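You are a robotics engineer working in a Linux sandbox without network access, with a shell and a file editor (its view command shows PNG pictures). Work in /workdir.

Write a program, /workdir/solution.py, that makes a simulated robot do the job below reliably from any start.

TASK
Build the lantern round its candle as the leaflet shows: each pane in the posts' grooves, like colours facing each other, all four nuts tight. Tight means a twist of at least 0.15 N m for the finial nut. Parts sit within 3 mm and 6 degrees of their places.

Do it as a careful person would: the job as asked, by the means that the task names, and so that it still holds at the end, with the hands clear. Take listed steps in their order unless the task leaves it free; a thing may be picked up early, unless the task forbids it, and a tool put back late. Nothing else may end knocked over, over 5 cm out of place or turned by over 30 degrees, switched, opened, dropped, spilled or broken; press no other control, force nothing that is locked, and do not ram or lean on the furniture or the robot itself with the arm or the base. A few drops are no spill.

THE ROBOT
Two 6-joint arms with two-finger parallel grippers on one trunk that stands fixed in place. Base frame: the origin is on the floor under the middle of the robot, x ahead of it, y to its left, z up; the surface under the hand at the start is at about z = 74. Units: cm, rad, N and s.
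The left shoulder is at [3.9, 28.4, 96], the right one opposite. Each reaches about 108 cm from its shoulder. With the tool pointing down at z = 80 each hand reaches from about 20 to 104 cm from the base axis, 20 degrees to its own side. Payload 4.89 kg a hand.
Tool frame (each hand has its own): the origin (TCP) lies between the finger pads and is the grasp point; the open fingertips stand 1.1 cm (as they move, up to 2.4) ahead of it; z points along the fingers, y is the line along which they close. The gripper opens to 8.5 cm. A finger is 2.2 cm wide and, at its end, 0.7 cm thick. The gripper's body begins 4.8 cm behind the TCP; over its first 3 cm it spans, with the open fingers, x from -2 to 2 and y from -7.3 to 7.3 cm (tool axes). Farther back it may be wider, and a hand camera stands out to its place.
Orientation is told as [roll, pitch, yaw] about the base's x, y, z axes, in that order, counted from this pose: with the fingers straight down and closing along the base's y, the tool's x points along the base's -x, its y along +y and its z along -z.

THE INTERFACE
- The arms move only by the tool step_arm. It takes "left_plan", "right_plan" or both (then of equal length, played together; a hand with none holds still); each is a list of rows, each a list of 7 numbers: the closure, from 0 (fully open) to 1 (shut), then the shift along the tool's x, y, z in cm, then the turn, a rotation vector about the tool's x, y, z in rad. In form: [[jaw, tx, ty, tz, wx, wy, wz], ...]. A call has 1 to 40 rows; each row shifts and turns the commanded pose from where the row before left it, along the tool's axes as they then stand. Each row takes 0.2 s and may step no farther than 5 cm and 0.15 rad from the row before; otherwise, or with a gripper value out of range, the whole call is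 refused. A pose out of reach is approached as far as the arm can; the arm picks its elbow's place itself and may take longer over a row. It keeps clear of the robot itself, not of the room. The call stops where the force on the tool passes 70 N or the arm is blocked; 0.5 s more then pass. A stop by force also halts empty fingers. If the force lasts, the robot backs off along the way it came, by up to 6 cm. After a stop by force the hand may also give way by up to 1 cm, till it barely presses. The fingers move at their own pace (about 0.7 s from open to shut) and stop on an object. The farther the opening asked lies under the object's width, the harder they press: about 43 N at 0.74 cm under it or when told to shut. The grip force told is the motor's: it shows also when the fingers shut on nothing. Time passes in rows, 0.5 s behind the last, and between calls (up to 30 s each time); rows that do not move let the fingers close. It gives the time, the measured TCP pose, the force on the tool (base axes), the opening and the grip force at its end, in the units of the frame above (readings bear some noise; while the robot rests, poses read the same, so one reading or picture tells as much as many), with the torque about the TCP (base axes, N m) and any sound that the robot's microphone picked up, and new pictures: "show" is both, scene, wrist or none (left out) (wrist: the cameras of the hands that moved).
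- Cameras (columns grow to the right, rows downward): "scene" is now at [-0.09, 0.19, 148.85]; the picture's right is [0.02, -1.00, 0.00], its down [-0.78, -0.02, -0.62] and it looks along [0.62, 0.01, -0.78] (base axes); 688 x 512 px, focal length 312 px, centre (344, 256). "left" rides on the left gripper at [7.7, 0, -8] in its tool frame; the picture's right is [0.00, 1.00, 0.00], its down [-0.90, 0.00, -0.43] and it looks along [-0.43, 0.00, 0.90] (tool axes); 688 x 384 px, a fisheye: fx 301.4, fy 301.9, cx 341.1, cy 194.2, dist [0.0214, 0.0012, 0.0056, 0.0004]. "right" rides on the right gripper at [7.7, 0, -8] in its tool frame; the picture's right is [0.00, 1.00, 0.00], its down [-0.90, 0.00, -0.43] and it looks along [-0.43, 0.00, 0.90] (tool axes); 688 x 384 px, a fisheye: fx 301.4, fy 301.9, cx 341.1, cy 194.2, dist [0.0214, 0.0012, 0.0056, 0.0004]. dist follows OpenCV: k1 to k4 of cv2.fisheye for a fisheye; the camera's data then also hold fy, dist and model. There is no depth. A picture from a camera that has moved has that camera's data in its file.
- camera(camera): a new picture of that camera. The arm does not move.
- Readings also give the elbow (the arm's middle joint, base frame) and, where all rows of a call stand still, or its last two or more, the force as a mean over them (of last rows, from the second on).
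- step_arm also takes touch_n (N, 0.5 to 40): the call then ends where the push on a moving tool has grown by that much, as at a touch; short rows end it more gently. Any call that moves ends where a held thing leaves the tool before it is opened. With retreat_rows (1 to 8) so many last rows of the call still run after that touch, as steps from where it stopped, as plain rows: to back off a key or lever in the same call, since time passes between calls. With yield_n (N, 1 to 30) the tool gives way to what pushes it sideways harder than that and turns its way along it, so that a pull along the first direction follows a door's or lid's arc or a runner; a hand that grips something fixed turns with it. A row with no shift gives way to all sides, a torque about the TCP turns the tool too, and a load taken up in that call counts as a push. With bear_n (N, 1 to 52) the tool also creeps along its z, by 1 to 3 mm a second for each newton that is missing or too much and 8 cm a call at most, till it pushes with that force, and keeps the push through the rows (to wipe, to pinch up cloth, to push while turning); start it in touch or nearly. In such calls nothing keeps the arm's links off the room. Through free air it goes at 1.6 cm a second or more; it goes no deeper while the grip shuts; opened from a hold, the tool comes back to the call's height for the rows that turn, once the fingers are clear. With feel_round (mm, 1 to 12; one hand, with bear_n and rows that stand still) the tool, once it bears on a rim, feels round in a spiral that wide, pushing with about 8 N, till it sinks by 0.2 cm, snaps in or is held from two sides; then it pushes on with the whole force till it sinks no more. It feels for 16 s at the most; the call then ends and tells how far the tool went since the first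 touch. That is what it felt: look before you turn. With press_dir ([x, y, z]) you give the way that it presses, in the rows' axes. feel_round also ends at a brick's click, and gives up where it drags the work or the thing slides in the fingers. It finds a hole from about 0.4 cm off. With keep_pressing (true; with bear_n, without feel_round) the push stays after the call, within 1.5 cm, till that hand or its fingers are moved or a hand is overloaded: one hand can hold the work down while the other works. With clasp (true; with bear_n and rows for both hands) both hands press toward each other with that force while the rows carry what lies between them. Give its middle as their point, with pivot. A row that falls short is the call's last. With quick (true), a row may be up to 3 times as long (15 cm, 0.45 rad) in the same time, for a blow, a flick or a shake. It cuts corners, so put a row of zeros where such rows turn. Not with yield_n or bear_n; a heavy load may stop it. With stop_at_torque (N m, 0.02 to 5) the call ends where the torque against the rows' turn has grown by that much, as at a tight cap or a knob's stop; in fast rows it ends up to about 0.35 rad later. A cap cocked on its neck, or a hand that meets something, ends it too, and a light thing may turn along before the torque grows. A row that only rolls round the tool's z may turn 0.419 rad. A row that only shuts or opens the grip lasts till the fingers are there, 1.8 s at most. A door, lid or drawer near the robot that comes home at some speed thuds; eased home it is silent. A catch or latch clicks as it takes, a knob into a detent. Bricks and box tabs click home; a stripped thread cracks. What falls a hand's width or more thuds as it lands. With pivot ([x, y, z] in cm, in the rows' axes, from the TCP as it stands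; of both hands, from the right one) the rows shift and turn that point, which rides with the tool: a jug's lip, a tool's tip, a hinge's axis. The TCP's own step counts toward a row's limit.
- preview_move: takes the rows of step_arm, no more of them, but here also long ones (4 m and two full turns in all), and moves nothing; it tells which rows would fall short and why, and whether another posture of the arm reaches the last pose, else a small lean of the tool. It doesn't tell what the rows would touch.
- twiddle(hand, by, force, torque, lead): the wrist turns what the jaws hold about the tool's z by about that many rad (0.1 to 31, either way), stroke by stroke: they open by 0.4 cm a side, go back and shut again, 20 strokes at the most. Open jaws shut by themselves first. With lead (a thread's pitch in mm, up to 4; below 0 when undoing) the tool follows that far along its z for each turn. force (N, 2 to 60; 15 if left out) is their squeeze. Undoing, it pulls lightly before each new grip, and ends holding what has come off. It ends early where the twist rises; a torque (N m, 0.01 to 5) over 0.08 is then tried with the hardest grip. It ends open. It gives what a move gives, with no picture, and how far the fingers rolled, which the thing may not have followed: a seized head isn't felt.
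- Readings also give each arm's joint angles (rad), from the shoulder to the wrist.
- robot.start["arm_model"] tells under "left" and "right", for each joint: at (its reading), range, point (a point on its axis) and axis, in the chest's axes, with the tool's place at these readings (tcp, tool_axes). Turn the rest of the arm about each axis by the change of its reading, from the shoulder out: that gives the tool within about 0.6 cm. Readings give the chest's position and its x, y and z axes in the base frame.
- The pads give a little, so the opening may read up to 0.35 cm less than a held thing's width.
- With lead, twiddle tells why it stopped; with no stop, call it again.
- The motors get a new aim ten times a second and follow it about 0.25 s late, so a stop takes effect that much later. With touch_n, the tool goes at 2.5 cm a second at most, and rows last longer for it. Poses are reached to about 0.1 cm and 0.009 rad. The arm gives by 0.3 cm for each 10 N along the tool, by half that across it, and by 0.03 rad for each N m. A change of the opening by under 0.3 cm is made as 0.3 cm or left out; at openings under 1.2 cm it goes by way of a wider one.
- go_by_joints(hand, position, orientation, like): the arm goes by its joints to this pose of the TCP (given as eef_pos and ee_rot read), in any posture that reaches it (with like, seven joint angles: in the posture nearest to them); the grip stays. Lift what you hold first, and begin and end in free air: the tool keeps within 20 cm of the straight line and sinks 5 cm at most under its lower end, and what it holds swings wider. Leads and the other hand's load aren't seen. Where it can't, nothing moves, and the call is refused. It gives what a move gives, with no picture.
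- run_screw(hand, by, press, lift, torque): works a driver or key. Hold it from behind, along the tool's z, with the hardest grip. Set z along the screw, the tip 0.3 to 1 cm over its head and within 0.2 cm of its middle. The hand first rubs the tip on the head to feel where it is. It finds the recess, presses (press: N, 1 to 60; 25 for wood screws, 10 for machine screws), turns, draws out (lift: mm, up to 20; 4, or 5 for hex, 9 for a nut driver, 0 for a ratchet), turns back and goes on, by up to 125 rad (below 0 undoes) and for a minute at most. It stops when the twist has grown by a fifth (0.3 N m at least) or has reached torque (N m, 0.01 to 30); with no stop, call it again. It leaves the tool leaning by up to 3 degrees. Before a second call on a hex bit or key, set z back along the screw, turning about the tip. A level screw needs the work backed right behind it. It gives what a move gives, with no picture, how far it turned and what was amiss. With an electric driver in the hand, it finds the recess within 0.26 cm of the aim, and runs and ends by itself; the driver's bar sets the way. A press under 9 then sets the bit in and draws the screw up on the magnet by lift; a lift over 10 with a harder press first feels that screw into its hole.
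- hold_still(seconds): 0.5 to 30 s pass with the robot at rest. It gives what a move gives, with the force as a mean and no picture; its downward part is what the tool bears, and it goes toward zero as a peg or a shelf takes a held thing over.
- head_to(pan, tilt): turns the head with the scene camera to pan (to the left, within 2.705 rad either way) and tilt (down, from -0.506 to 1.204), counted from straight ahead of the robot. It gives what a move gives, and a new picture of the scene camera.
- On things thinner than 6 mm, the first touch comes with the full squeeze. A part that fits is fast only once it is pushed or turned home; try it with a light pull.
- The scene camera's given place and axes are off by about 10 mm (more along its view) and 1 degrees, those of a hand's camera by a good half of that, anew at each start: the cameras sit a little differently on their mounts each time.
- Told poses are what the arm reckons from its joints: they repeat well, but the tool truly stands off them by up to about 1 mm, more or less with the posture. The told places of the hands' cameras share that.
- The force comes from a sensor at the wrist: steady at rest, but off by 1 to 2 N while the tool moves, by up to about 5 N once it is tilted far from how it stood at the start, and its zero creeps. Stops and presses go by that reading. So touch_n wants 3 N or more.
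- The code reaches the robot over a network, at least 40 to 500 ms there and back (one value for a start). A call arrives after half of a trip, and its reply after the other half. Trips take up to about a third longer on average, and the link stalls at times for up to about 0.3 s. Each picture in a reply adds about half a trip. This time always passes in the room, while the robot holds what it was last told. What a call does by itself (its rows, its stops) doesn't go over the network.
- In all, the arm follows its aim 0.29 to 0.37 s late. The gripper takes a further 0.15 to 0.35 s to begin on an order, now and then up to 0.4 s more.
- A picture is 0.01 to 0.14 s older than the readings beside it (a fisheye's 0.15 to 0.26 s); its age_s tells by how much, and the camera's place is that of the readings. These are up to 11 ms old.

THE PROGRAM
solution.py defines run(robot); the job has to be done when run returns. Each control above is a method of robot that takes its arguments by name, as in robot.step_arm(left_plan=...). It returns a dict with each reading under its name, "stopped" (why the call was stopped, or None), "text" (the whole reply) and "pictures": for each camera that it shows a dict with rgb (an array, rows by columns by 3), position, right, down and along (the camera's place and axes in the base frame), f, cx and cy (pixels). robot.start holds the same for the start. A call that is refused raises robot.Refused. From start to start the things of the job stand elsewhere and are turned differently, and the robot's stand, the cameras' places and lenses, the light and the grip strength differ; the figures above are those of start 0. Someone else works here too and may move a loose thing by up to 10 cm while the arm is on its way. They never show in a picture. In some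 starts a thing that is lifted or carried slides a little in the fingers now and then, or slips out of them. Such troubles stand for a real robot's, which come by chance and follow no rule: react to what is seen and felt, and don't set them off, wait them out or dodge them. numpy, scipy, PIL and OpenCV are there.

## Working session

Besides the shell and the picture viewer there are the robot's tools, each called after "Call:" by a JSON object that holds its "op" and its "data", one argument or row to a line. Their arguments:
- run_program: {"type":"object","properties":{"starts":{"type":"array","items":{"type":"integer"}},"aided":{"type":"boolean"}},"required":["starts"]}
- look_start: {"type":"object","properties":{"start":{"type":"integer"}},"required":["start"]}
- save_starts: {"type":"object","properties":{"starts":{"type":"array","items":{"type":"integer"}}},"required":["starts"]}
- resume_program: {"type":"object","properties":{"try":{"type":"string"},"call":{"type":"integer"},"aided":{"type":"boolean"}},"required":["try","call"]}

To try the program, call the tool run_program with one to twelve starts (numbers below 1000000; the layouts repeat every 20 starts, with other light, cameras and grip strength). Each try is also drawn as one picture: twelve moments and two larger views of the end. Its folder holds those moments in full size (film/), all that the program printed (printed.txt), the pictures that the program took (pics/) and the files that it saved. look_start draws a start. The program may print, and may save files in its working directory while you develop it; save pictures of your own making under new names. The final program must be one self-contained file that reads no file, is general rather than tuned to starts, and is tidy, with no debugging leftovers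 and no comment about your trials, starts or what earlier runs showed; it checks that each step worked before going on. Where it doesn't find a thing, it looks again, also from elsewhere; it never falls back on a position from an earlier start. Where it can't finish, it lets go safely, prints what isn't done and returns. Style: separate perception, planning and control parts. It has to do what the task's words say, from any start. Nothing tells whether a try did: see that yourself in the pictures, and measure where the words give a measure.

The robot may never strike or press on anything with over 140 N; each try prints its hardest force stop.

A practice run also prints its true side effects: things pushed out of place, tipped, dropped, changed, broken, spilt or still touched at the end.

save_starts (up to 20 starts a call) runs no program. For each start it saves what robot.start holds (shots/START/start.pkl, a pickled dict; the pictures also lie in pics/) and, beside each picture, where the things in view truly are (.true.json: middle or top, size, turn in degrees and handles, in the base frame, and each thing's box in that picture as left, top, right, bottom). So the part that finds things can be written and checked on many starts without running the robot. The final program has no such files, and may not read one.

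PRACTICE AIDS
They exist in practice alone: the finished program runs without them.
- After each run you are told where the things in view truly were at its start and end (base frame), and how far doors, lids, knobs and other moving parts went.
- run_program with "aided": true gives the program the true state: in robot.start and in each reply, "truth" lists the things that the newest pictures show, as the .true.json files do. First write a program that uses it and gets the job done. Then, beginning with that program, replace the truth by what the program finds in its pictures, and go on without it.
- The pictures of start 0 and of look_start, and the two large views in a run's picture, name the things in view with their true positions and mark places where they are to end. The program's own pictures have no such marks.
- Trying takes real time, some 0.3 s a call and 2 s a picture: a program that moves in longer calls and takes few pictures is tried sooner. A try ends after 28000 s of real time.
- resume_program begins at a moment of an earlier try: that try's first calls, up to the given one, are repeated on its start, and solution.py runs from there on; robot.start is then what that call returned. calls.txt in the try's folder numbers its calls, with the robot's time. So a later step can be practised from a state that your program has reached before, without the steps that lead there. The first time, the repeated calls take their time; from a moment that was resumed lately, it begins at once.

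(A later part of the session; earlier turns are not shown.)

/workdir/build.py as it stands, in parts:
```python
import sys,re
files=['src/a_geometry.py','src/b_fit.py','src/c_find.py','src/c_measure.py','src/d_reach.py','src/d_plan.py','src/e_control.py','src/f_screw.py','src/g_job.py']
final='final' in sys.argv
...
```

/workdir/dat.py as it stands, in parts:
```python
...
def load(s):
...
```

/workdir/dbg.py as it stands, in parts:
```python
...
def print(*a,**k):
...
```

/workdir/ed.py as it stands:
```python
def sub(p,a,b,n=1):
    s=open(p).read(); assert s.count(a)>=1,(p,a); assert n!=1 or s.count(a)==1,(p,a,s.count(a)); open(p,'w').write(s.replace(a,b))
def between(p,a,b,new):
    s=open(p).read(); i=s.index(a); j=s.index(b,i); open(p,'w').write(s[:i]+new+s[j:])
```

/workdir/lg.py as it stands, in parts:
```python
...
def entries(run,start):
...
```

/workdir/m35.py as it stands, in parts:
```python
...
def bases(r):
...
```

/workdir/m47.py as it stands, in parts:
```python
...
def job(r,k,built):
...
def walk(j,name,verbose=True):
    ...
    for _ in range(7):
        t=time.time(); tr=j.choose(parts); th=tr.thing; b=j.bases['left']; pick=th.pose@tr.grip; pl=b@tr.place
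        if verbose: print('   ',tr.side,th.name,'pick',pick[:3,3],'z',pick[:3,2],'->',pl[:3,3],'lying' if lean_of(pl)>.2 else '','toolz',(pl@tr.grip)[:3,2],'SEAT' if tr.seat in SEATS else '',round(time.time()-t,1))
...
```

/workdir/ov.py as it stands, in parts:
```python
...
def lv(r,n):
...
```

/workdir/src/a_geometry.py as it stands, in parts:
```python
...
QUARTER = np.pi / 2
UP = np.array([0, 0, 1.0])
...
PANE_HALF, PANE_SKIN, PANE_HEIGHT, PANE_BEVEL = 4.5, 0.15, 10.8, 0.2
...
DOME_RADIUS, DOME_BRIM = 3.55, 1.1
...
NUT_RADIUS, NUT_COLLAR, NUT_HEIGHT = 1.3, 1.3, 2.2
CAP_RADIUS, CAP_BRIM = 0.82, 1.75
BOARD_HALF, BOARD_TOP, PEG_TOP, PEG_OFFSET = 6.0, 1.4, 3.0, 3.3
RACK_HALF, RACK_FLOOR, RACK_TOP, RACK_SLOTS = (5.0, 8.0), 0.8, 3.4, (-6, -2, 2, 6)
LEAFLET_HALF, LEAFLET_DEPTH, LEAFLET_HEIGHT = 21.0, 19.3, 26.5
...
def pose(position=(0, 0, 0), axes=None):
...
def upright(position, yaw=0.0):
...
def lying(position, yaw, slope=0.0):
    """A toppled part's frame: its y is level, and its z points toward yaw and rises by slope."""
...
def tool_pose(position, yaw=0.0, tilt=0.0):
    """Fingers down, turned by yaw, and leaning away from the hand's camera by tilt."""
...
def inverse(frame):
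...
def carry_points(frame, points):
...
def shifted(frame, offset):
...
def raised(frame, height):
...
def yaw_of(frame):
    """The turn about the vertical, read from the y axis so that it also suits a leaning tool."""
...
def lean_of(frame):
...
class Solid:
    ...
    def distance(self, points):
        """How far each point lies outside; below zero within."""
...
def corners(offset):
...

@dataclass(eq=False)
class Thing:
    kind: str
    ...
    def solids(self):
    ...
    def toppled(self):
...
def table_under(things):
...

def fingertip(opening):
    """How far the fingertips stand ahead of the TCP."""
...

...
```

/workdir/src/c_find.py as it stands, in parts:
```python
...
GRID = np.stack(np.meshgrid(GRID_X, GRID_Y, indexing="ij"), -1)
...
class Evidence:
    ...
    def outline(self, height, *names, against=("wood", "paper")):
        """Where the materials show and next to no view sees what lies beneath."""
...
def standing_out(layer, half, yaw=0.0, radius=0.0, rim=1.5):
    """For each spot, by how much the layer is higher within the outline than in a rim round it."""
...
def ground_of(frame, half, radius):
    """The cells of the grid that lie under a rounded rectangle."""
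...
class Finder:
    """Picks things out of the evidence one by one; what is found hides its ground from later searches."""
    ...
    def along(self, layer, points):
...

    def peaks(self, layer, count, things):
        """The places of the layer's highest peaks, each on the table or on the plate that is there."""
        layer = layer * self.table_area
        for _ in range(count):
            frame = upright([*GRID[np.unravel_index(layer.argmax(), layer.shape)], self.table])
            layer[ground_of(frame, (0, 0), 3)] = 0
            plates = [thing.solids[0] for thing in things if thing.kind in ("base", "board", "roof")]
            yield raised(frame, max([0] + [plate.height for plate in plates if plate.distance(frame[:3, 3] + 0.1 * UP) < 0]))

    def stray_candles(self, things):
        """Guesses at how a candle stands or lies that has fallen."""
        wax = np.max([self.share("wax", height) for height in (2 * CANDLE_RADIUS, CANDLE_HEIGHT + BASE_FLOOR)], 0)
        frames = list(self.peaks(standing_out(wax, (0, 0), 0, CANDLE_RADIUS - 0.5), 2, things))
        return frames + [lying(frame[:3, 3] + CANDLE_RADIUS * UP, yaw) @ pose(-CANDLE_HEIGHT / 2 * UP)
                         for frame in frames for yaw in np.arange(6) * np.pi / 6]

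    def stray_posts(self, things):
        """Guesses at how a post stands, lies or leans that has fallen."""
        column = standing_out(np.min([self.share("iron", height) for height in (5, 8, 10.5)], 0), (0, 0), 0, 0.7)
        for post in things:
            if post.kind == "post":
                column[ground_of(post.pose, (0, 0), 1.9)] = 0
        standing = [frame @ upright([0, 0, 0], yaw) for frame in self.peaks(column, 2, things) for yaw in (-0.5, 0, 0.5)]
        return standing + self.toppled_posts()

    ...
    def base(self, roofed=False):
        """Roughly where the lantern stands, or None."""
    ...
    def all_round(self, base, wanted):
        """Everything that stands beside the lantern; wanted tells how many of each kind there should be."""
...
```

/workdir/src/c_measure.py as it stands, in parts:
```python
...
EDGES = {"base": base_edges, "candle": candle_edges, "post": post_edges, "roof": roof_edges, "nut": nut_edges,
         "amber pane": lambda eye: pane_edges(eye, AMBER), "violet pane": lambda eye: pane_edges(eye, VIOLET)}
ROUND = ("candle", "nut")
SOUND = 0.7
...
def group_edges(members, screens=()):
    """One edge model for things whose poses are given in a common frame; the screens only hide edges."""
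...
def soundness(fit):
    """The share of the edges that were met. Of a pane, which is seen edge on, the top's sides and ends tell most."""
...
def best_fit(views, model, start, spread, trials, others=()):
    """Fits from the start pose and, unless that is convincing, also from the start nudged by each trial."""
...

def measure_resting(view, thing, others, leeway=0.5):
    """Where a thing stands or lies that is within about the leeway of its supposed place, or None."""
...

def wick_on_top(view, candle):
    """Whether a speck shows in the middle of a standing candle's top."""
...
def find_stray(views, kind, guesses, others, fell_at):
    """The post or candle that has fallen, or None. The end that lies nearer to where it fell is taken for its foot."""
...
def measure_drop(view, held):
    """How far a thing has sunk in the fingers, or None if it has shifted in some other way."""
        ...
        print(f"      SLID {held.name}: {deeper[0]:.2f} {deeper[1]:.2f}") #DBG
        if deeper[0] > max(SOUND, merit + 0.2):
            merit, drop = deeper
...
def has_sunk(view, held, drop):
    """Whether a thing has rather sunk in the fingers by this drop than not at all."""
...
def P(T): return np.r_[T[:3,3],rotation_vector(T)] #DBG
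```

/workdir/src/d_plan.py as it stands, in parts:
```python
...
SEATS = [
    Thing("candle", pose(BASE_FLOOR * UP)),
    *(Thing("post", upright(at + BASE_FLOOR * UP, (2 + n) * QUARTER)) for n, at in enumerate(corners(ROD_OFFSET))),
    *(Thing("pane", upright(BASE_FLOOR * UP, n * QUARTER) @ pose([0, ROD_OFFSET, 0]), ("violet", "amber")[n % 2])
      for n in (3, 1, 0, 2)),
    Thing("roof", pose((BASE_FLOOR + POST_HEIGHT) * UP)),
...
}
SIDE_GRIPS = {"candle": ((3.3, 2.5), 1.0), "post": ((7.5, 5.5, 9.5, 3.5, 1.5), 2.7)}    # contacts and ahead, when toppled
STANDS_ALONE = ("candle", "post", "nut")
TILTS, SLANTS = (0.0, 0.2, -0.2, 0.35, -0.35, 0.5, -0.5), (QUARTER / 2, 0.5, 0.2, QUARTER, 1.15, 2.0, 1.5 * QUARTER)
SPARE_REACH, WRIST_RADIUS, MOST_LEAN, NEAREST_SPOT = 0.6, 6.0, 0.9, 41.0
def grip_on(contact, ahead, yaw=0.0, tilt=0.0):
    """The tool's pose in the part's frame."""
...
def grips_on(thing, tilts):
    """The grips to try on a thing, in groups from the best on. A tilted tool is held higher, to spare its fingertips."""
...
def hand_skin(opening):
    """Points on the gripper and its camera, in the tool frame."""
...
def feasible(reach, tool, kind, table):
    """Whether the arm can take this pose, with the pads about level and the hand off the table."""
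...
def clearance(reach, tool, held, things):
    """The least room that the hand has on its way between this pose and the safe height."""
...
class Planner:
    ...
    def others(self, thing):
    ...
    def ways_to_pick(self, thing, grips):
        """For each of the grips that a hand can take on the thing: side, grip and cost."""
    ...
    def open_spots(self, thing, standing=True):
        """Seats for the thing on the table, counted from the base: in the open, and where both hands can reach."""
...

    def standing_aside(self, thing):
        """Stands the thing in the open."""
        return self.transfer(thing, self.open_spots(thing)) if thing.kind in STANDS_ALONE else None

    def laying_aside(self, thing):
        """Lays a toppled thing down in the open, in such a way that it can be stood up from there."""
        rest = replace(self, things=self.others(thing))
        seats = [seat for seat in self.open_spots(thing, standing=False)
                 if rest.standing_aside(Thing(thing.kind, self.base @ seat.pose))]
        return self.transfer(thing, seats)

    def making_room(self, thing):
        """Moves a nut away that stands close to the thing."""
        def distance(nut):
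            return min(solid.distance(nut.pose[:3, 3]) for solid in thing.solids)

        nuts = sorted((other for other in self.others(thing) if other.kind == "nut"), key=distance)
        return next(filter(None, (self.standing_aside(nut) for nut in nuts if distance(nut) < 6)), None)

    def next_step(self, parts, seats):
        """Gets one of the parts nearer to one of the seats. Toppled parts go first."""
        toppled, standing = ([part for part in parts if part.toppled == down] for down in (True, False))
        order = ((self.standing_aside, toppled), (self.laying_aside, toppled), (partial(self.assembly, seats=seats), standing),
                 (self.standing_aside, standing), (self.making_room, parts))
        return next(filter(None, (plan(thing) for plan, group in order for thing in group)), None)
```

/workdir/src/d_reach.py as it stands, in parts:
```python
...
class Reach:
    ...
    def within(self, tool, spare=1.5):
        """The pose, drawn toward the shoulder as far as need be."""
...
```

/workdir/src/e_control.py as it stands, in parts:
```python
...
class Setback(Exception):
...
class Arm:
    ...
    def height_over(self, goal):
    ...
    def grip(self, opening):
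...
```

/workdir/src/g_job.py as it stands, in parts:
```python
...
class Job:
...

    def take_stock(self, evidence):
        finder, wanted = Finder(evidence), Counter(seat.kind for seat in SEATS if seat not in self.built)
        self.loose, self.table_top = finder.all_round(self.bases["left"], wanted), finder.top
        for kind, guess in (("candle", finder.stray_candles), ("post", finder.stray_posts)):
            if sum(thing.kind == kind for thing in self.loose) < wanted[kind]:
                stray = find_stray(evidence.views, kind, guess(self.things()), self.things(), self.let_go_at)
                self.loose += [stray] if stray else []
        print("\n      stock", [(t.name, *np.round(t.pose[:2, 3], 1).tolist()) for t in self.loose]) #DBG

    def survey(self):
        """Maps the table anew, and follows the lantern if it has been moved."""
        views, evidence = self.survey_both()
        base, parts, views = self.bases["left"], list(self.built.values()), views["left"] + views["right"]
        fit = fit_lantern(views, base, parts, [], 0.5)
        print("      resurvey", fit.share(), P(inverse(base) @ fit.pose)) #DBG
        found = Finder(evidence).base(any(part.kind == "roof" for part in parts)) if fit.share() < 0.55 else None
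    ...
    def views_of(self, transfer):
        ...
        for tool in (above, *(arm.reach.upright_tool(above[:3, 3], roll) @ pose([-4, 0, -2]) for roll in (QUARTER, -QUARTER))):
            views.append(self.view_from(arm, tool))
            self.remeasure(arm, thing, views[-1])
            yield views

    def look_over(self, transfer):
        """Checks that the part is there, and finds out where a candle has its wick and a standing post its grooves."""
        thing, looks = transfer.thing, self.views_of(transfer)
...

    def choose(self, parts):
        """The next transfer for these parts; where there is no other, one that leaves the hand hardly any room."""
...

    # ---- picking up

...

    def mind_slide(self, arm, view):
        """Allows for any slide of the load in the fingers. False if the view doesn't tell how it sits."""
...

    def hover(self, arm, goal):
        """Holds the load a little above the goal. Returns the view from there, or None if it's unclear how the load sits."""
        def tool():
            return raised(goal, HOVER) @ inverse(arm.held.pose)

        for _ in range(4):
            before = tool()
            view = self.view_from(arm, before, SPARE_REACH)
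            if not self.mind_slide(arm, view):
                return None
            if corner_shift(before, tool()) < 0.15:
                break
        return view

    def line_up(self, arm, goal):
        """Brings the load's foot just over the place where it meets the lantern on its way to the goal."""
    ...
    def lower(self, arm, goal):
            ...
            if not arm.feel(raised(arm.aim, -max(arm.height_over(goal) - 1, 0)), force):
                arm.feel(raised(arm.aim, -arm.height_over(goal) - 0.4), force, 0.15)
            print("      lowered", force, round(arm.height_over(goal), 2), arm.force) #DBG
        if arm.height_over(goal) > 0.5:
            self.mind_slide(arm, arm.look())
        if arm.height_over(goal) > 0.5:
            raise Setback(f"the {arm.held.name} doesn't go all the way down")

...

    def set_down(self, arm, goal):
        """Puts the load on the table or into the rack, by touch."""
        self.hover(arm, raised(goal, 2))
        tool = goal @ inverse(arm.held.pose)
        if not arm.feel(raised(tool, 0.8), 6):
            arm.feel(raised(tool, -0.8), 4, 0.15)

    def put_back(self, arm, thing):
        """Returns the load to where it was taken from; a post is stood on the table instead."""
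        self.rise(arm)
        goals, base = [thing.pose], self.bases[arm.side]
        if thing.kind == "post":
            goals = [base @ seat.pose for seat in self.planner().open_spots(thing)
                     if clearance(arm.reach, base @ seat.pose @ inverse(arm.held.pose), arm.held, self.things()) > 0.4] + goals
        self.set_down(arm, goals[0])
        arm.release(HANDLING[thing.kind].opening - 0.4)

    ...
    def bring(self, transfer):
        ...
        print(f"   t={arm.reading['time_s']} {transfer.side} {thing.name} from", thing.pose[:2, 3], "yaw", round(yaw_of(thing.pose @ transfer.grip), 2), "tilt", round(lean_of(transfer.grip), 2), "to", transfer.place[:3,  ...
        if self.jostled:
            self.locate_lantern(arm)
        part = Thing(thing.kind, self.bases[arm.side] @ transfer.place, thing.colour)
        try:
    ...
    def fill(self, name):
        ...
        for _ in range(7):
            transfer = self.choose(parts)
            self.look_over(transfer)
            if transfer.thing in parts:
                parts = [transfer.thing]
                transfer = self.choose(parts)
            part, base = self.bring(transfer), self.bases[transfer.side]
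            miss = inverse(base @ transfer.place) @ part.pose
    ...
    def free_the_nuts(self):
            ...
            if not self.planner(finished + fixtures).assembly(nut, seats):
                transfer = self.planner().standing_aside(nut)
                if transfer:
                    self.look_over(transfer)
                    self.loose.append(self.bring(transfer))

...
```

```bash
cd /workdir && python3 - <<'EOF'
from ed import *
p='src/c_measure.py'
sub(p,'if deeper[0] > max(SOUND, merit + 0.2):','if deeper[0] > max(0.8, merit + 0.1):')
between(p,'def measure_resting','def wick_on_top','''def fit_resting(view, thing, others, leeway):
    """Fits a thing that stands or lies within about the leeway of its supposed place.

    Returns how well that bears it out, and its pose. A pane may lean in its slot.
    """
    frame = upright(thing.pose[:3, 3], yaw_of(thing.pose))
    member = Thing(thing.kind, inverse(frame) @ thing.pose, thing.colour)
    lean, turn = 0.06 * (thing.kind == "pane"), 0 if thing.kind in ROUND and lean_of(thing.pose) < 0.15 else 0.16
    trials = [(*at, 0, 0, 0) for at in corners(0.7 * leeway)]
    if thing.kind == "post" and not thing.toppled:
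        trials += [(0, 0, 0, 0, 0, yaw * leeway) for yaw in (-1.2, -0.6, 0.6, 1.2)]
    fit = best_fit([view], group_edges([member]), frame, leeway * np.array([1, 1, 0, lean, 0, turn]), trials, others)
    return soundness(fit), fit.pose @ member.pose


def measure_resting(view, thing, others, leeway=0.5):
    """Where a thing stands or lies that is near its supposed place, or None."""
    merit, found = fit_resting(view, thing, others, leeway)
    print(f"      {'toppled' if thing.toppled else 'standing'} {thing.name}: {merit:.2f}", P(inverse(thing.pose) @ found)[[0, 1, 3, 5]]) #DBG
    return found if merit > SOUND else None


def nut_rests(spot):
    """The ways in which a nut can lie on a spot: on its collar, or on collar and cap."""
    return [lying(spot + height * UP, yaw, slope) @ pose(-NUT_HEIGHT / 2 * UP)
            for slope, height in ((0, NUT_RADIUS), NUT_TIPPED) for yaw in np.arange(8) * QUARTER / 2]


def nut_attitude(view, nut, others):
    """A nut's pose, whether it stands or has toppled."""
    spot = np.append(carry_points(nut.pose, NUT_HEIGHT / 2 * UP)[:2], table_under(others))
    merit, standing = fit_resting(view, Thing("nut", upright(spot)), others, 0.5)
    if merit > 0.9:
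        return standing
    fits = [fit_resting(view, Thing("nut", rest), others, 0.5) for rest in nut_rests(spot)]
    print("      attitude", round(merit, 2), round(max(fit[0] for fit in fits[:8]), 2), round(max(fit[0] for fit in fits[8:]), 2)) #DBG
    return max((merit + 0.05, standing), *fits, key=lambda fit: fit[0])[1]


''')
sub('src/a_geometry.py','CAP_RADIUS, CAP_BRIM = 0.82, 1.75\n','CAP_RADIUS, CAP_BRIM = 0.82, 1.75\nNUT_TIPPED = (-0.68, 0.98)          # slope and middle\'s height of a nut that rests on collar and cap\n')
EOF
cat > m74.py <<'EOF'
from lg import *
from c_measure import *
B=[Thing('base',upright([66,2.5,74.04]))]
for n in (144,158,172,186,200,145,159):
    t=Thing('nut',upright([56.7,-11.05,74.04])); v=lv((25,26),n); t.pose=nut_attitude(v,t,B); print(n,carry_points(t.pose,1.1*UP),t.pose[:3,2]); 
    measure_resting(lv((25,26),145),t,B)
th=Thing('pane',upright([79.12,-8.1,74.82],np.radians(-5)),'violet')
for n in (79,80,94,108):
    v=lv((25,27),n); print(n,v.by[:3],end=''); T=measure_resting(v,th,B)
EOF
python3 m74.py; grep -a -n "violet pane" runs/025_start27/log.txt | grep -v stock | tail -22 | cut -c1-150
```

```text
      attitude 0.73 0.82 0.99
144 [ 56.356 -11.083  75.02 ] [-0.775  0.063 -0.629]
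      toppled nut: 0.89 [ 0.028 -0.051  0.004  0.003]
      attitude 0.75 0.82 1.0
158 [ 56.374 -11.07   75.02 ] [-0.775  0.062 -0.629]
      toppled nut: 0.89 [ 0.016 -0.036  0.004  0.004]
      attitude 0.69 0.84 1.0
172 [ 56.36  -11.092  75.02 ] [-0.775  0.064 -0.629]
      toppled nut: 0.89 [ 0.024 -0.061  0.003  0.002]
      attitude 0.73 0.8 1.0
186 [ 56.379 -11.101  75.02 ] [-0.775  0.062 -0.629]
      toppled nut: 0.89 [ 0.012 -0.066  0.005  0.004]
      attitude 0.73 0.84 1.0
200 [ 56.393 -11.014  75.02 ] [-0.754  0.189 -0.629]
      toppled nut: 0.89 [ 0.003 -0.119 -0.119 -0.097]
      attitude 0.4 0.54 0.89
145 [ 56.403 -11.033  75.02 ] [-0.775  0.064 -0.629]
      toppled nut: 0.89 [-0.     0.001  0.002  0.002]
      attitude 0.37 0.56 0.88
159 [ 56.427 -11.025  75.02 ] [-0.775  0.059 -0.629]
      toppled nut: 0.89 [-0.014  0.017  0.008  0.006]
79 ['view_from', 'views_of', 'look_over']      standing violet pane: 0.99 [ 0.026 -0.307 -0.044 -0.005]
80 ['pick_up', 'bring', 'fill']      standing violet pane: 0.81 [-0.016 -0.276 -0.042 -0.005]
94 ['pick_up', 'bring', 'fill']      standing violet pane: 0.79 [ 0.004 -0.328 -0.045 -0.004]
108 ['view_from', 'survey_views', 'survey_both']      standing violet pane: 0.65 [ 1.936 -2.623  0.001 -0.012]
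99:   [view 74 t=585 hover]      held violet pane: 0.81 [-0.007  0.046 -0.009 -0.005  0.003  0.002]
104:   [view 78 t=635 confirm]      standing violet pane: 1.00 [ 0.    -0.105  0.002]
106:   [view 79 t=649 views_of]      standing violet pane: 0.82 [ 0.089 -0.242  0.01 ]
107:   t=648.6 left violet pane from [79.154 -7.934] yaw -0.09 tilt 0.2 to [0.  5.2 1.2]
108:   [view 80 t=653 pick_up]      standing violet pane: 0.62 [-0.044  0.018  0.006]
109:Looking again: the violet pane isn't where it was seen.
117:   [view 93 t=732 views_of]      standing violet pane: 0.72 [0.08  0.012 0.013]
118:   t=732.4 left violet pane from [79.12  -7.952] yaw -0.09 tilt 0.2 to [0.  5.2 1.2]
119:   [view 94 t=737 pick_up]      standing violet pane: 0.58 [0.007 0.009 0.003]
120:Looking again: the violet pane isn't where it was seen.
128:   [view 107 t=806 views_of]      standing violet pane: 0.60 [ 0.049 -0.002  0.014]
129:Looking again: the violet pane isn't where it was seen.
137:   [view 120 t=869 views_of]      standing violet pane: 0.77 [ 0.051 -0.146  0.012]
138:   t=868.8 left violet pane from [79.116 -7.935] yaw -0.09 tilt 0.2 to [0.  5.2 1.2]
139:   [view 121 t=872 pick_up]      standing violet pane: 0.60 [-0.032  0.015  0.002]
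140:Looking again: the violet pane isn't where it was seen.
148:   [view 134 t=945 views_of]      standing violet pane: 0.65 [-0.04   0.007  0.015]
149:Looking again: the violet pane isn't where it was seen.
157:   [view 147 t=1016 views_of]      standing violet pane: 0.80 [0.078 0.028 0.015]
158:   t=1016.2 left violet pane from [79.121 -7.936] yaw -0.09 tilt 0.2 to [0.  5.2 1.2]
159:   [view 148 t=1019 pick_up]      standing violet pane: 0.60 [0.    0.019 0.001]
160:Stopping: the violet pane isn't where it was seen. Not done: violet pane, roof, nut, nut, nut, nut.
```

```bash
cd /workdir && cat > m75.py <<'EOF'
from lg import *
from c_measure import *
out=[]
for run in (21,25):
  for d in sorted(glob.glob(f'runs/{run:03d}_start*')):
    s=int(d.split('start')[1])
    for e in entries(run,s):
        if e['name'].endswith('pane') and e['by']=='pick_up' and not((run,s)==(25,27) and e['n']>78):
            v=lv((run,s),e['n']); th=Thing('pane',upright([*e['cur']['xy'],74.84],e['cur']['yaw']),e['name'].split()[0])
            f=best_fit([v],EDGES[th.name],th.pose,(.5,.5,0,0,0,.08),[(*a,0,0,0) for a in corners(.35)])
            m,T=fit_resting(v,th,[],.5); D=inverse(f.pose)@T
            out.append((soundness(f),m,P(D)[3],*carry_points(D,9.3*UP)[:2],P(D)[5]))
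            if abs(P(D)[3])>.008: print(run,s,e['n'],np.array(out[-1]))
out=np.array(out); print(len(out)); print(np.percentile(out,[0,5,50,95,100],axis=0))
EOF
python3 m75.py
```

```text
21 0 57 [0.856 0.854 0.009 0.001 0.013 0.002]
21 15 45 [ 0.986  0.993 -0.011  0.002 -0.008  0.001]
21 15 56 [ 0.859  0.838 -0.012  0.    -0.011  0.   ]
21 15 60 [ 0.854  0.838 -0.017  0.002 -0.02   0.   ]
21 17 56 [ 0.965  0.97  -0.013  0.001 -0.018 -0.004]
21 17 60 [0.951 0.954 0.011 0.    0.015 0.003]
21 18 53 [ 0.988  0.975 -0.01   0.001 -0.009  0.002]
25 21 69 [0.798 0.836 0.008 0.004 0.016 0.002]
25 21 74 [ 0.956  0.972  0.013 -0.     0.02   0.001]
25 21 78 [0.961 0.956 0.009 0.001 0.013 0.001]
25 22 79 [ 0.861  0.856 -0.012  0.    -0.017 -0.002]
25 23 75 [0.972 0.956 0.012 0.002 0.012 0.   ]
25 23 79 [ 0.965  1.     0.012  0.     0.01  -0.002]
25 25 62 [ 0.803  0.813 -0.013  0.004 -0.015 -0.001]
25 25 70 [ 0.794  0.78  -0.012  0.002 -0.02  -0.003]
25 26 69 [ 0.919  0.919 -0.008 -0.    -0.014 -0.002]
25 26 73 [0.843 0.845 0.01  0.    0.013 0.002]
25 26 77 [ 0.903  0.921 -0.014  0.001 -0.021  0.001]
25 27 50 [ 0.803  0.803 -0.017  0.009 -0.018  0.   ]
25 27 54 [ 0.908  0.943 -0.014  0.002 -0.009  0.003]
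25 27 72 [ 0.911  0.943 -0.008  0.001 -0.004  0.001]
25 28 57 [0.847 0.847 0.009 0.    0.013 0.001]
51
[[ 0.794  0.78  -0.017 -0.013 -0.021 -0.004]
 [ 0.803  0.805 -0.014 -0.001 -0.019 -0.002]
 [ 0.943  0.943 -0.002  0.    -0.003  0.   ]
 [ 0.999  0.999  0.012  0.006  0.016  0.003]
 [ 1.     1.     0.013  0.009  0.02   0.005]]
```

```bash
cd /workdir && python3 - <<'EOF'
from ed import *
p='src/d_plan.py'
sub(p,'''SIDE_GRIPS = {"candle": ((3.3, 2.5), 1.0), "post": ((7.5, 5.5, 9.5, 3.5, 1.5), 2.7)}    # contacts and ahead, when toppled
STANDS_ALONE = ("candle", "post", "nut")
''','''# The parts that stand by themselves, with contacts and ahead for when they have toppled.
SIDE_GRIPS = {"candle": ((3.3, 2.5), 1.0), "post": ((7.5, 5.5, 9.5, 3.5, 1.5), 2.7), "nut": ((0.7, 1.3), 1.9)}
''')
between(p,'    def standing_aside','    def making_room','''    def standing_aside(self, thing):
        """Stands the thing in the open."""
        return self.transfer(thing, self.open_spots(thing)) if thing.kind in SIDE_GRIPS else None

    def laying_aside(self, thing):
        """Lays a toppled thing down in the open, in such a way that it can be stood up from there."""
        rest = replace(self, things=self.others(thing))
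        seats = [seat for seat in self.open_spots(thing, standing=False)
                 if rest.standing_aside(Thing(thing.kind, self.base @ seat.pose))]
        return self.transfer(thing, seats)

    def aside(self, thing):
        return self.standing_aside(thing) or (self.laying_aside(thing) if thing.toppled else None)

''')
sub(p,'(self.standing_aside(nut) for nut in nuts','(self.aside(nut) for nut in nuts')
sub(p,'''        order = ((self.standing_aside, toppled), (self.laying_aside, toppled), (partial(self.assembly, seats=seats), standing),
                 (self.standing_aside, standing), (self.making_room, parts))
''','''        order = ((self.aside, toppled), (partial(self.assembly, seats=seats), standing), (self.aside, standing),
                 (self.making_room, parts))
''')
p='src/g_job.py'
sub(p,'''            views.append(self.view_from(arm, tool))
            self.remeasure''','''            views.append(self.view_from(arm, tool))
            if thing.kind == "nut":
                thing.pose = nut_attitude(views[-1], thing, self.things(arm.side, thing))
            self.remeasure''')
sub(p,'''        """Checks that the part is there, and finds out where a candle has its wick and a standing post its grooves."""''',
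'''        """Checks that the part is there, and finds out how a nut rests, where a candle has its wick and a post its grooves."""''')
between(p,'    def choose','    # ---- picking up','''    def next_step(self, parts):
        """The next transfer for these parts; where there is no other, one that leaves the hand hardly any room."""
        planner, seats = self.planner(), self.open_seats(parts[0].name)
        return planner.next_step(parts, seats) or replace(planner, margin=0.05).next_step(parts, seats)

    def settle(self, plan, *arguments):
        """What the plan gives once the thing that it moves has been looked over, or None."""
        seen = []
        while (transfer := plan(*arguments)) and transfer.thing not in seen:
            self.look_over(transfer)
            seen.append(transfer.thing)
        return transfer

''')
between(p,'    def mind_slide','    def line_up','''    def hover(self, arm, goal):
        """Holds the load a little above the goal, and allows for how far it has sunk in the fingers.

        Returns the view from there, or None if it's unclear how the load sits.
        """
        view = self.view_from(arm, raised(goal, HOVER) @ inverse(arm.held.pose), SPARE_REACH)
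        drop = measure_drop(view, arm.held)
        if drop is None:
            return None
        arm.held.pose = shifted(arm.held.pose, -drop * view.tool[2, :3])
        return view

''')
sub(p,'''-arm.height_over(goal) - 0.4), force, 0.15)''','''-arm.height_over(goal) - 1), force, 0.15)''')
sub(p,'''        if arm.height_over(goal) > 0.5:
            self.mind_slide(arm, arm.look())
        if arm.height_over(goal) > 0.5:
            raise''','''        if arm.height_over(goal) > 0.5 and not has_sunk(arm.look(), arm.held, arm.height_over(goal)):
            raise''')
sub(p,'''        self.hover(arm, raised(goal, 2))
        tool = goal @ inverse(arm.held.pose)
''','''        self.hover(arm, raised(goal, 2))
        tool = goal @ inverse(arm.held.pose)
        if arm.held.kind == "pane":
            arm.feel(raised(tool, RACK_TOP - RACK_FLOOR + 0.3))
            self.enter(arm, goal)
''')
sub(p,'''        if self.jostled:
            self.locate_lantern(arm)
        part = Thing''','''        if self.jostled or thing.kind == "pane":
            self.locate_lantern(arm)
        part = Thing''')
sub(p,'''            transfer = self.choose(parts)
            self.look_over(transfer)
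            if transfer.thing in parts:
                parts = [transfer.thing]
                transfer = self.choose(parts)
''','''            transfer = self.settle(self.next_step, parts)
            if transfer is None:
                raise Setback(f"no hand can get at the {name}")
''')
sub(p,'''                transfer = self.planner().standing_aside(nut)
                if transfer:
                    self.look_over(transfer)
                    self.loose.append''','''                transfer = self.settle(lambda: self.planner().aside(nut))
                if transfer:
                    self.loose.append''')
EOF
sed -i 's/j\.choose(parts)/j.next_step(parts)/' m47.py; grep -n "choose" m4[0-9].py m5[0-9].py t_*.py; cat m51.py | head -40
```

```text
from m47 import *
import sys,io,contextlib
C=[((22,35),-1,[0,1,2,3],(61.8,23.8,75.3)),((22,35),1,[0],(61.8,23.8,75.3)),((22,24),-1,[0,1,2,3],(66.5,17.6,80.9)),((22,29),-1,[0,1,2,3],(74.3,13.6,80.9)),((22,24),1,[],(65.5,-21,76)),((22,24),3,[0],'lean'),((22,35),2,[0,1,2],'lean'),((21,12),1,[0,1,2,3],(64.9,30)),((21,2),1,[],(58.9,13.8)),((21,12),0,[],None)]
for i in map(int,sys.argv[1:]):
    r,k,b,tr=C[i]; t=time.time(); s=io.StringIO()
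    with contextlib.redirect_stdout(s): j=job(r,k,b)
    L=j.loose[-1]; print('=====',i,r,k,tr,'->',L.name,carry_points(L.pose,SHAPES[L.kind][0].height/2*UP),L.pose[:3,2],round(time.time()-t),dict(Counter(t.kind for t in j.loose)))
    print('   ',sorted([l.split()[1] for l in s.getvalue().split('\n') if l.startswith('        '+L.kind)])[::-1])
    if L.kind in('post','candle'):
        try: walk(j,L.kind)
        except Setback as e: print('   SETBACK',e)
```

```bash
cd /workdir && python3 - <<'EOF'
from ed import *
p='src/g_job.py'
between(p,'    def set_down','    def put_back','''    def set_down(self, arm, goal):
        """Stands or lays the load on the table, by touch."""
        self.hover(arm, raised(goal, 2))
        tool = goal @ inverse(arm.held.pose)
        if not arm.feel(raised(tool, 0.8), 6):
            arm.feel(raised(tool, -0.8), 4, 0.15)

    def slot_in(self, arm, goal):
        """Puts a pane into a slot of the rack, by touch."""
        self.hover(arm, raised(goal, PANE_HEIGHT))
        arm.feel(raised(goal, RACK_TOP - RACK_FLOOR + 0.3) @ inverse(arm.held.pose))
        self.enter(arm, goal)
        self.lower(arm, goal)

''')
sub(p,'''        self.set_down(arm, goals[0])
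''','''        (self.slot_in if thing.kind == "pane" else self.set_down)(arm, goals[0])
''')
EOF
cat > m76.py <<'EOF'
from m47 import *
import io,contextlib
with contextlib.redirect_stdout(io.StringIO()): j=job((25,26),-1,list(range(13)))
keep=list(j.loose)
for yaw in np.radians([175,0,90,-60,130]):
  for s,h in (NUT_TIPPED,(0,1.3)):
    for xy in ((56.4,-11.03),(45,20),(85,-25)):
      j.loose=[t for t in keep if t.kind!='nut']+[Thing('nut',lying([*xy,74.04+h],yaw,s)@pose(-1.1*UP))]; j.built.pop(SEATS[13],None)
      t=time.time()
      try: tr,n=walk(j,'nut',xy[0]==56.4 and yaw>3); print(round(np.degrees(yaw)),s,xy,n,round(time.time()-t,1))
      except AttributeError: print(round(np.degrees(yaw)),s,xy,'NONE',round(time.time()-t,1))
print([(t.name,t.pose[:2,3]) for t in keep])
EOF
python3 m76.py
```

```text
Still running in the background as job /tmp/bash_jobs.1000/bdb06bb01002 (pid 7640).
```

```bash
kill -- -$(cat /tmp/bash_jobs.1000/bdb06bb01002/pid); sleep 1; cat /tmp/bash_jobs.1000/bdb06bb01002/stdout; cd /workdir; cat > m77.py <<'EOF'
from m47 import *
import io,contextlib,cProfile,pstats
with contextlib.redirect_stdout(io.StringIO()): j=job((25,26),-1,list(range(13)))
keep=list(j.loose); s,h=NUT_TIPPED
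j.loose=[t for t in keep if t.kind!='nut']+[Thing('nut',lying([56.4,-11.03,74.04+h],3.05,s)@pose(-1.1*UP))]
pl=j.planner(); n=j.loose[-1]
t=time.time(); print(pl.standing_aside(n),time.time()-t,flush=True)
for g in grips_on(n,TILTS): print(len(list(pl.ways_to_pick(n,g))),end=' ')
t=time.time(); seats=pl.open_spots(n,False); print(len(seats),time.time()-t,flush=True)
rest=replace(pl,things=pl.others(n))
for seat in seats[:4]:
    t=time.time(); tr=rest.standing_aside(Thing('nut',pl.base@seat.pose)); print(tr and tr.grip[:3,2],time.time()-t,flush=True)
EOF
timeout 300 python3 m77.py
```

```text
None 0.44783926010131836
0 0 0 0 0 0 0 0 0 0 4 0 0 0 12 0.07875847816467285
[ 0.707  0.    -0.707] 2.8252274990081787
[ 0.707  0.    -0.707] 2.8284528255462646
[ 0.707  0.    -0.707] 1.5045719146728516
[ 0.707 -0.    -0.707] 2.765777826309204
```

```bash
cd /workdir; cat > m77.py <<'EOF'
from m47 import *
import io,contextlib
j=pickle.load(open('j26.pkl','rb')) if 0 else None
with contextlib.redirect_stdout(io.StringIO()): j=job((25,26),-1,list(range(13)))
keep=list(j.loose); s,h=NUT_TIPPED
print([(t.name,t.pose[:2,3]) for t in keep],j.bases['left'][:3,3])
j.loose=[t for t in keep if t.kind!='nut']+[Thing('nut',lying([56.4,-11.03,74.04+h],3.05,s)@pose(-1.1*UP))]
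pl=j.planner(); n=j.loose[-1]; reach=j.arms['right'].reach
for sl in SLANTS[3:]:
  for yaw,side in ((0,1),(0,-1),(np.pi,1),(np.pi,-1)):
    g=grip_on(.7,1.9,yaw,side*sl); T=n.pose@g
    if T[2,2]<0: print(round(sl,2),yaw,side,T[:3,2],feasible(reach,T,'nut',74.04),carry_points(T,hand_skin(2.2))[:,2].min()-74.04,clearance(reach,T,Thing('nut',inverse(g)),pl.others(n)))
EOF
timeout 300 python3 m77.py
```

```text
[('leaflet', array([84.5, -2.5])), ('board', array([66.5, 23. ])), ('rack', array([ 74.25, -20.75])), ('nut', array([ 56.5, -11. ]))] [66.01   2.54  74.064]
1.57 0 1 [ 0.626 -0.058 -0.778] True 0.15637908089507846 -inf
1.57 3.141592653589793 -1 [ 0.626 -0.058 -0.778] True 0.15637908089507846 -inf
1.15 0 1 [ 0.888 -0.082 -0.453] False 0.02744783348721569 -inf
1.15 3.141592653589793 -1 [ 0.888 -0.082 -0.453] False -3.112855046529873 -inf
2.0 0 1 [ 0.247 -0.023 -0.969] True 0.48079511543161857 1.7580214602468092
2.0 3.141592653589793 -1 [ 0.247 -0.023 -0.969] True 0.48079511543161857 1.7580214602468092
2.36 0 1 [-0.105  0.01  -0.994] True 0.6253729381150066 -0.009146833981844793
2.36 3.141592653589793 -1 [-0.105  0.01  -0.994] True 0.6253729381150066 -0.009146833981844793
```

```bash
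cd /workdir && python3 - <<'EOF'
from ed import *
sub('src/a_geometry.py','''def fingertip(opening):''','''def ground_under(things, point):
    """The height of the table, or of the plate that lies on it or over it at this point."""
    plates = [thing.solids[0] for thing in things if thing.kind in PLATES]
    return max([table_under(things)] + [plate.top for plate in plates
                                        if plate.distance([*point[:2], plate.top - 0.1]) < 0])


def fingertip(opening):''')
sub('src/a_geometry.py','''@dataclass(eq=False)
class Thing''','''PLATES = ("base", "board", "rack", "roof")


@dataclass(eq=False)
class Thing''')
sub('src/a_geometry.py','''}


PLATES''','''}
PLATES''')
p='src/c_find.py'
between(p,'    def peaks','    def stray_candles','''    def peaks(self, layer, count, things):
        """The places of the layer's highest peaks, each on the table or on the plate that is there."""
        layer = layer * self.table_area
        for _ in range(count):
            spot = GRID[np.unravel_index(layer.argmax(), layer.shape)]
            frame = upright([*spot, ground_under(things, spot)])
            layer[ground_of(frame, (0, 0), 3)] = 0
            yield frame

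    def stray_nuts(self, count, things):
        """Up to so many nuts that have fallen onto a plate."""
        merits = np.zeros(GRID.shape[:2])
        for plate in sorted((thing.solids[0] for thing in things if thing.kind in PLATES), key=lambda plate: plate.top):
            brass = self.outline(plate.top - self.table + NUT_COLLAR, "brass", against=("wood", "timber", "iron"))
            ground = ground_of(plate.frame, plate.half, 0.5)
            merits[ground] = standing_out(brass, (0, 0), 0, NUT_RADIUS - 0.1, 1.0)[ground]
        for thing in things:
            if thing.kind in ("base", "roof", "nut"):
                merits[ground_of(thing.pose, (0, 0), 2.3 if thing.kind == "nut" else DOME_RADIUS)] = 0
        frames = list(self.peaks(merits, count, things))
        print("stray nuts", [(round(float(self.along(merits, frame[None, :3, 3])), 2), frame[:3, 3]) for frame in frames]) #DBG
        return [Thing("nut", frame) for frame in frames if self.along(merits, frame[None, :3, 3]) > 0.4]

''')
sub('src/c_measure.py','''    spot = np.append(carry_points(nut.pose, NUT_HEIGHT / 2 * UP)[:2], table_under(others))
''','''    spot = carry_points(nut.pose, NUT_HEIGHT / 2 * UP)
    spot[2] = ground_under(others, spot)
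''')
p='src/g_job.py'
between(p,'    def take_stock','    def survey(self)','''    def take_stock(self, evidence):
        """Lists what stands beside the lantern. Where a part is lacking, it may have fallen."""
        finder, wanted = Finder(evidence), Counter(seat.kind for seat in SEATS if seat not in self.built)
        self.loose, self.table_top = finder.all_round(self.bases["left"], wanted), finder.top
        lacking = wanted - Counter(thing.kind for thing in self.loose)
        for kind, guess in (("candle", finder.stray_candles), ("post", finder.stray_posts)):
            if lacking[kind]:
                stray = find_stray(evidence.views, kind, guess(self.things()), self.things(), self.let_go_at)
                self.loose += [stray] if stray else []
        if lacking["nut"]:
            self.loose += finder.stray_nuts(lacking["nut"], self.things())
        print("\\n      stock", [(t.name, *np.round(t.pose[:2, 3], 1).tolist()) for t in self.loose]) #DBG

''')
EOF
cat > t_nut.py <<'EOF'
# practice hook: scatters the nuts on purpose before they are needed
_fill=Job.fill; _did=[0]
def _fill2(self,name):
    if name=='nut' and not _did[0]:
        _did[0]=1; st=self.arms['left'].robot.start
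        r=np.random.default_rng(int(abs(st['left_eef_pos'][0])*100+abs(st['right_eef_pos'][1])*1e4))
        nuts=[t for t in self.loose if t.kind=='nut']; base=self.bases['left']
        where=['open','open',['board','rack'][r.integers(2)],['roof','board','rack'][r.integers(3)]]
        for nut,w in zip(nuts,where):
          try:
            tr=self.settle(lambda: self.planner().standing_aside(nut)); arm=self.arms[tr.side]; self.pick_up(tr)
            if w=='open': p=(base@tr.place)[:3,3]+[0,0,7]; tilt=r.choice([.8,1.0,1.2]); yaw=r.uniform(-1,1)*.6
            elif w=='roof': p=carry_points(base,[[-5.2,0,14.9],[0,5.2,14.9],[0,-5.2,14.9]][r.integers(3)]); tilt=0; yaw=0.8
            else:
                T=next(t for t in self.loose if t.kind==w); p=carry_points(T.pose,[r.uniform(-1.5,1.5),r.uniform(-1.5,1.5),0]); p[2]=T.top+3.2; tilt=0; yaw=0
            print('SCATTER',w,p,tilt)
            self.go(arm,arm.reach.within(tool_pose(p,yaw,tilt))); arm.release(4.5); arm.send([arm.STILL]*5); self.rise(arm)
            self.loose.append(Thing('nut',upright([p[0],p[1],self.table])))
          except Setback as e: print('scatter failed',e); self.free_hands()
        self.survey()
    return _fill(self,name)
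Job.fill=_fill2
EOF
python3 build.py t_nut.py && python3 -c "import solution" && timeout 500 python3 m51.py 0 2 4 8 2>&1 | grep -v "^      \|^$" | cut -c1-200
```

```text
===== 0 (22, 35) -1 (61.8, 23.8, 75.3) -> post [61.792 23.91  75.127] [ 0.922  0.387 -0.008] 20 {'leaflet': 1, 'board': 1, 'roof': 1, 'rack': 1, 'pane': 4, 'nut': 4, 'post': 1}
    ['0.93', '0.93', '0.93', '0.78', '0.68', '0.62', '0.54', '0.49', '0.49', '0.47', '0.45', '0.37', '0.35', '0.34']
    left post pick [67.27  26.168 76.987] z [-0.663 -0.263 -0.701] -> [45.25 14.25 73.98]  toolz [ 0.     0.707 -0.707]  0.2
    left post pick [45.25 14.25 82.48] z [ 0.  0. -1.] -> [76.187  2.368 75.18 ]  toolz [ 0.  0. -1.] SEAT 0.3
===== 2 (22, 24) -1 (66.5, 17.6, 80.9) -> post [66.477 17.671 80.864] [0. 0. 1.] 21 {'leaflet': 1, 'board': 1, 'roof': 1, 'rack': 1, 'pane': 4, 'nut': 4, 'post': 1}
    ['0.96', '0.96', '0.96', '0.83', '0.69', '0.62', '0.52', '0.51', '0.49', '0.48', '0.42', '0.35', '0.34', '0.34']
    left post pick [66.477 17.671 83.864] z [ 0.  0. -1.] -> [71.185 -2.667 75.259]  toolz [ 0.  0. -1.] SEAT 0.4
===== 4 (22, 24) 1 (65.5, -21, 76) -> candle [ 65.212 -20.845  76.283] [ 0.835 -0.55   0.017] 13 {'leaflet': 1, 'roof': 1, 'board': 1, 'rack': 1, 'post': 4, 'pane': 4, 'nut': 4, 'candle': 1}
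    ['0.89', '0.88', '0.87', '0.60', '0.59', '0.56', '0.55', '0.54', '0.53', '0.51', '0.51', '0.49', '0.46']
    right candle pick [ 65.538 -21.365  77.26 ] z [ 0.154  0.204 -0.967] -> [ 57.25  -28.225  76.259] lying toolz [ 0. -0. -1.]  5.8
    right candle pick [ 57.25  -24.218  76.966] z [ 0.    -0.707 -0.707] -> [ 55.    -26.75   74.059]  toolz [-0.354 -0.612 -0.707]  0.5
    right candle pick [ 55.    -26.75   77.559] z [ 0.  0. -1.] -> [65.985  2.533 75.259]  toolz [ 0.  0. -1.] SEAT 1.4
===== 8 (21, 2) 1 (58.9, 13.8) -> candle [58.968 13.788 76.276] [ 0.925 -0.38  -0.011] 12 {'leaflet': 1, 'board': 1, 'roof': 1, 'rack': 1, 'post': 4, 'pane': 4, 'nut': 4, 'candle': 1}
    ['0.91', '0.89', '0.86', '0.61', '0.59', '0.54', '0.53', '0.52', '0.51', '0.50', '0.50', '0.48', '0.48']
    left nut pick [60.5   18.    76.717] z [ 0.  0. -1.] -> [46.5   13.5   74.067]  toolz [ 0.  0. -1.]  27.3
    left candle pick [59.51  13.564 77.269] z [-0.01   0.005 -1.   ] -> [48.    -2.475 76.267] lying toolz [-0.  0. -1.]  12.8
    left candle pick [48.     1.532 76.974] z [-0.    -0.707 -0.707] -> [48.75  -1.75  74.067]  toolz [-0.5   -0.5   -0.707]  0.6
    right candle pick [48.75  -1.75  77.567] z [ 0.  0. -1.] -> [71.044 12.457 75.267]  toolz [ 0.  0. -1.] SEAT 1.3
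```

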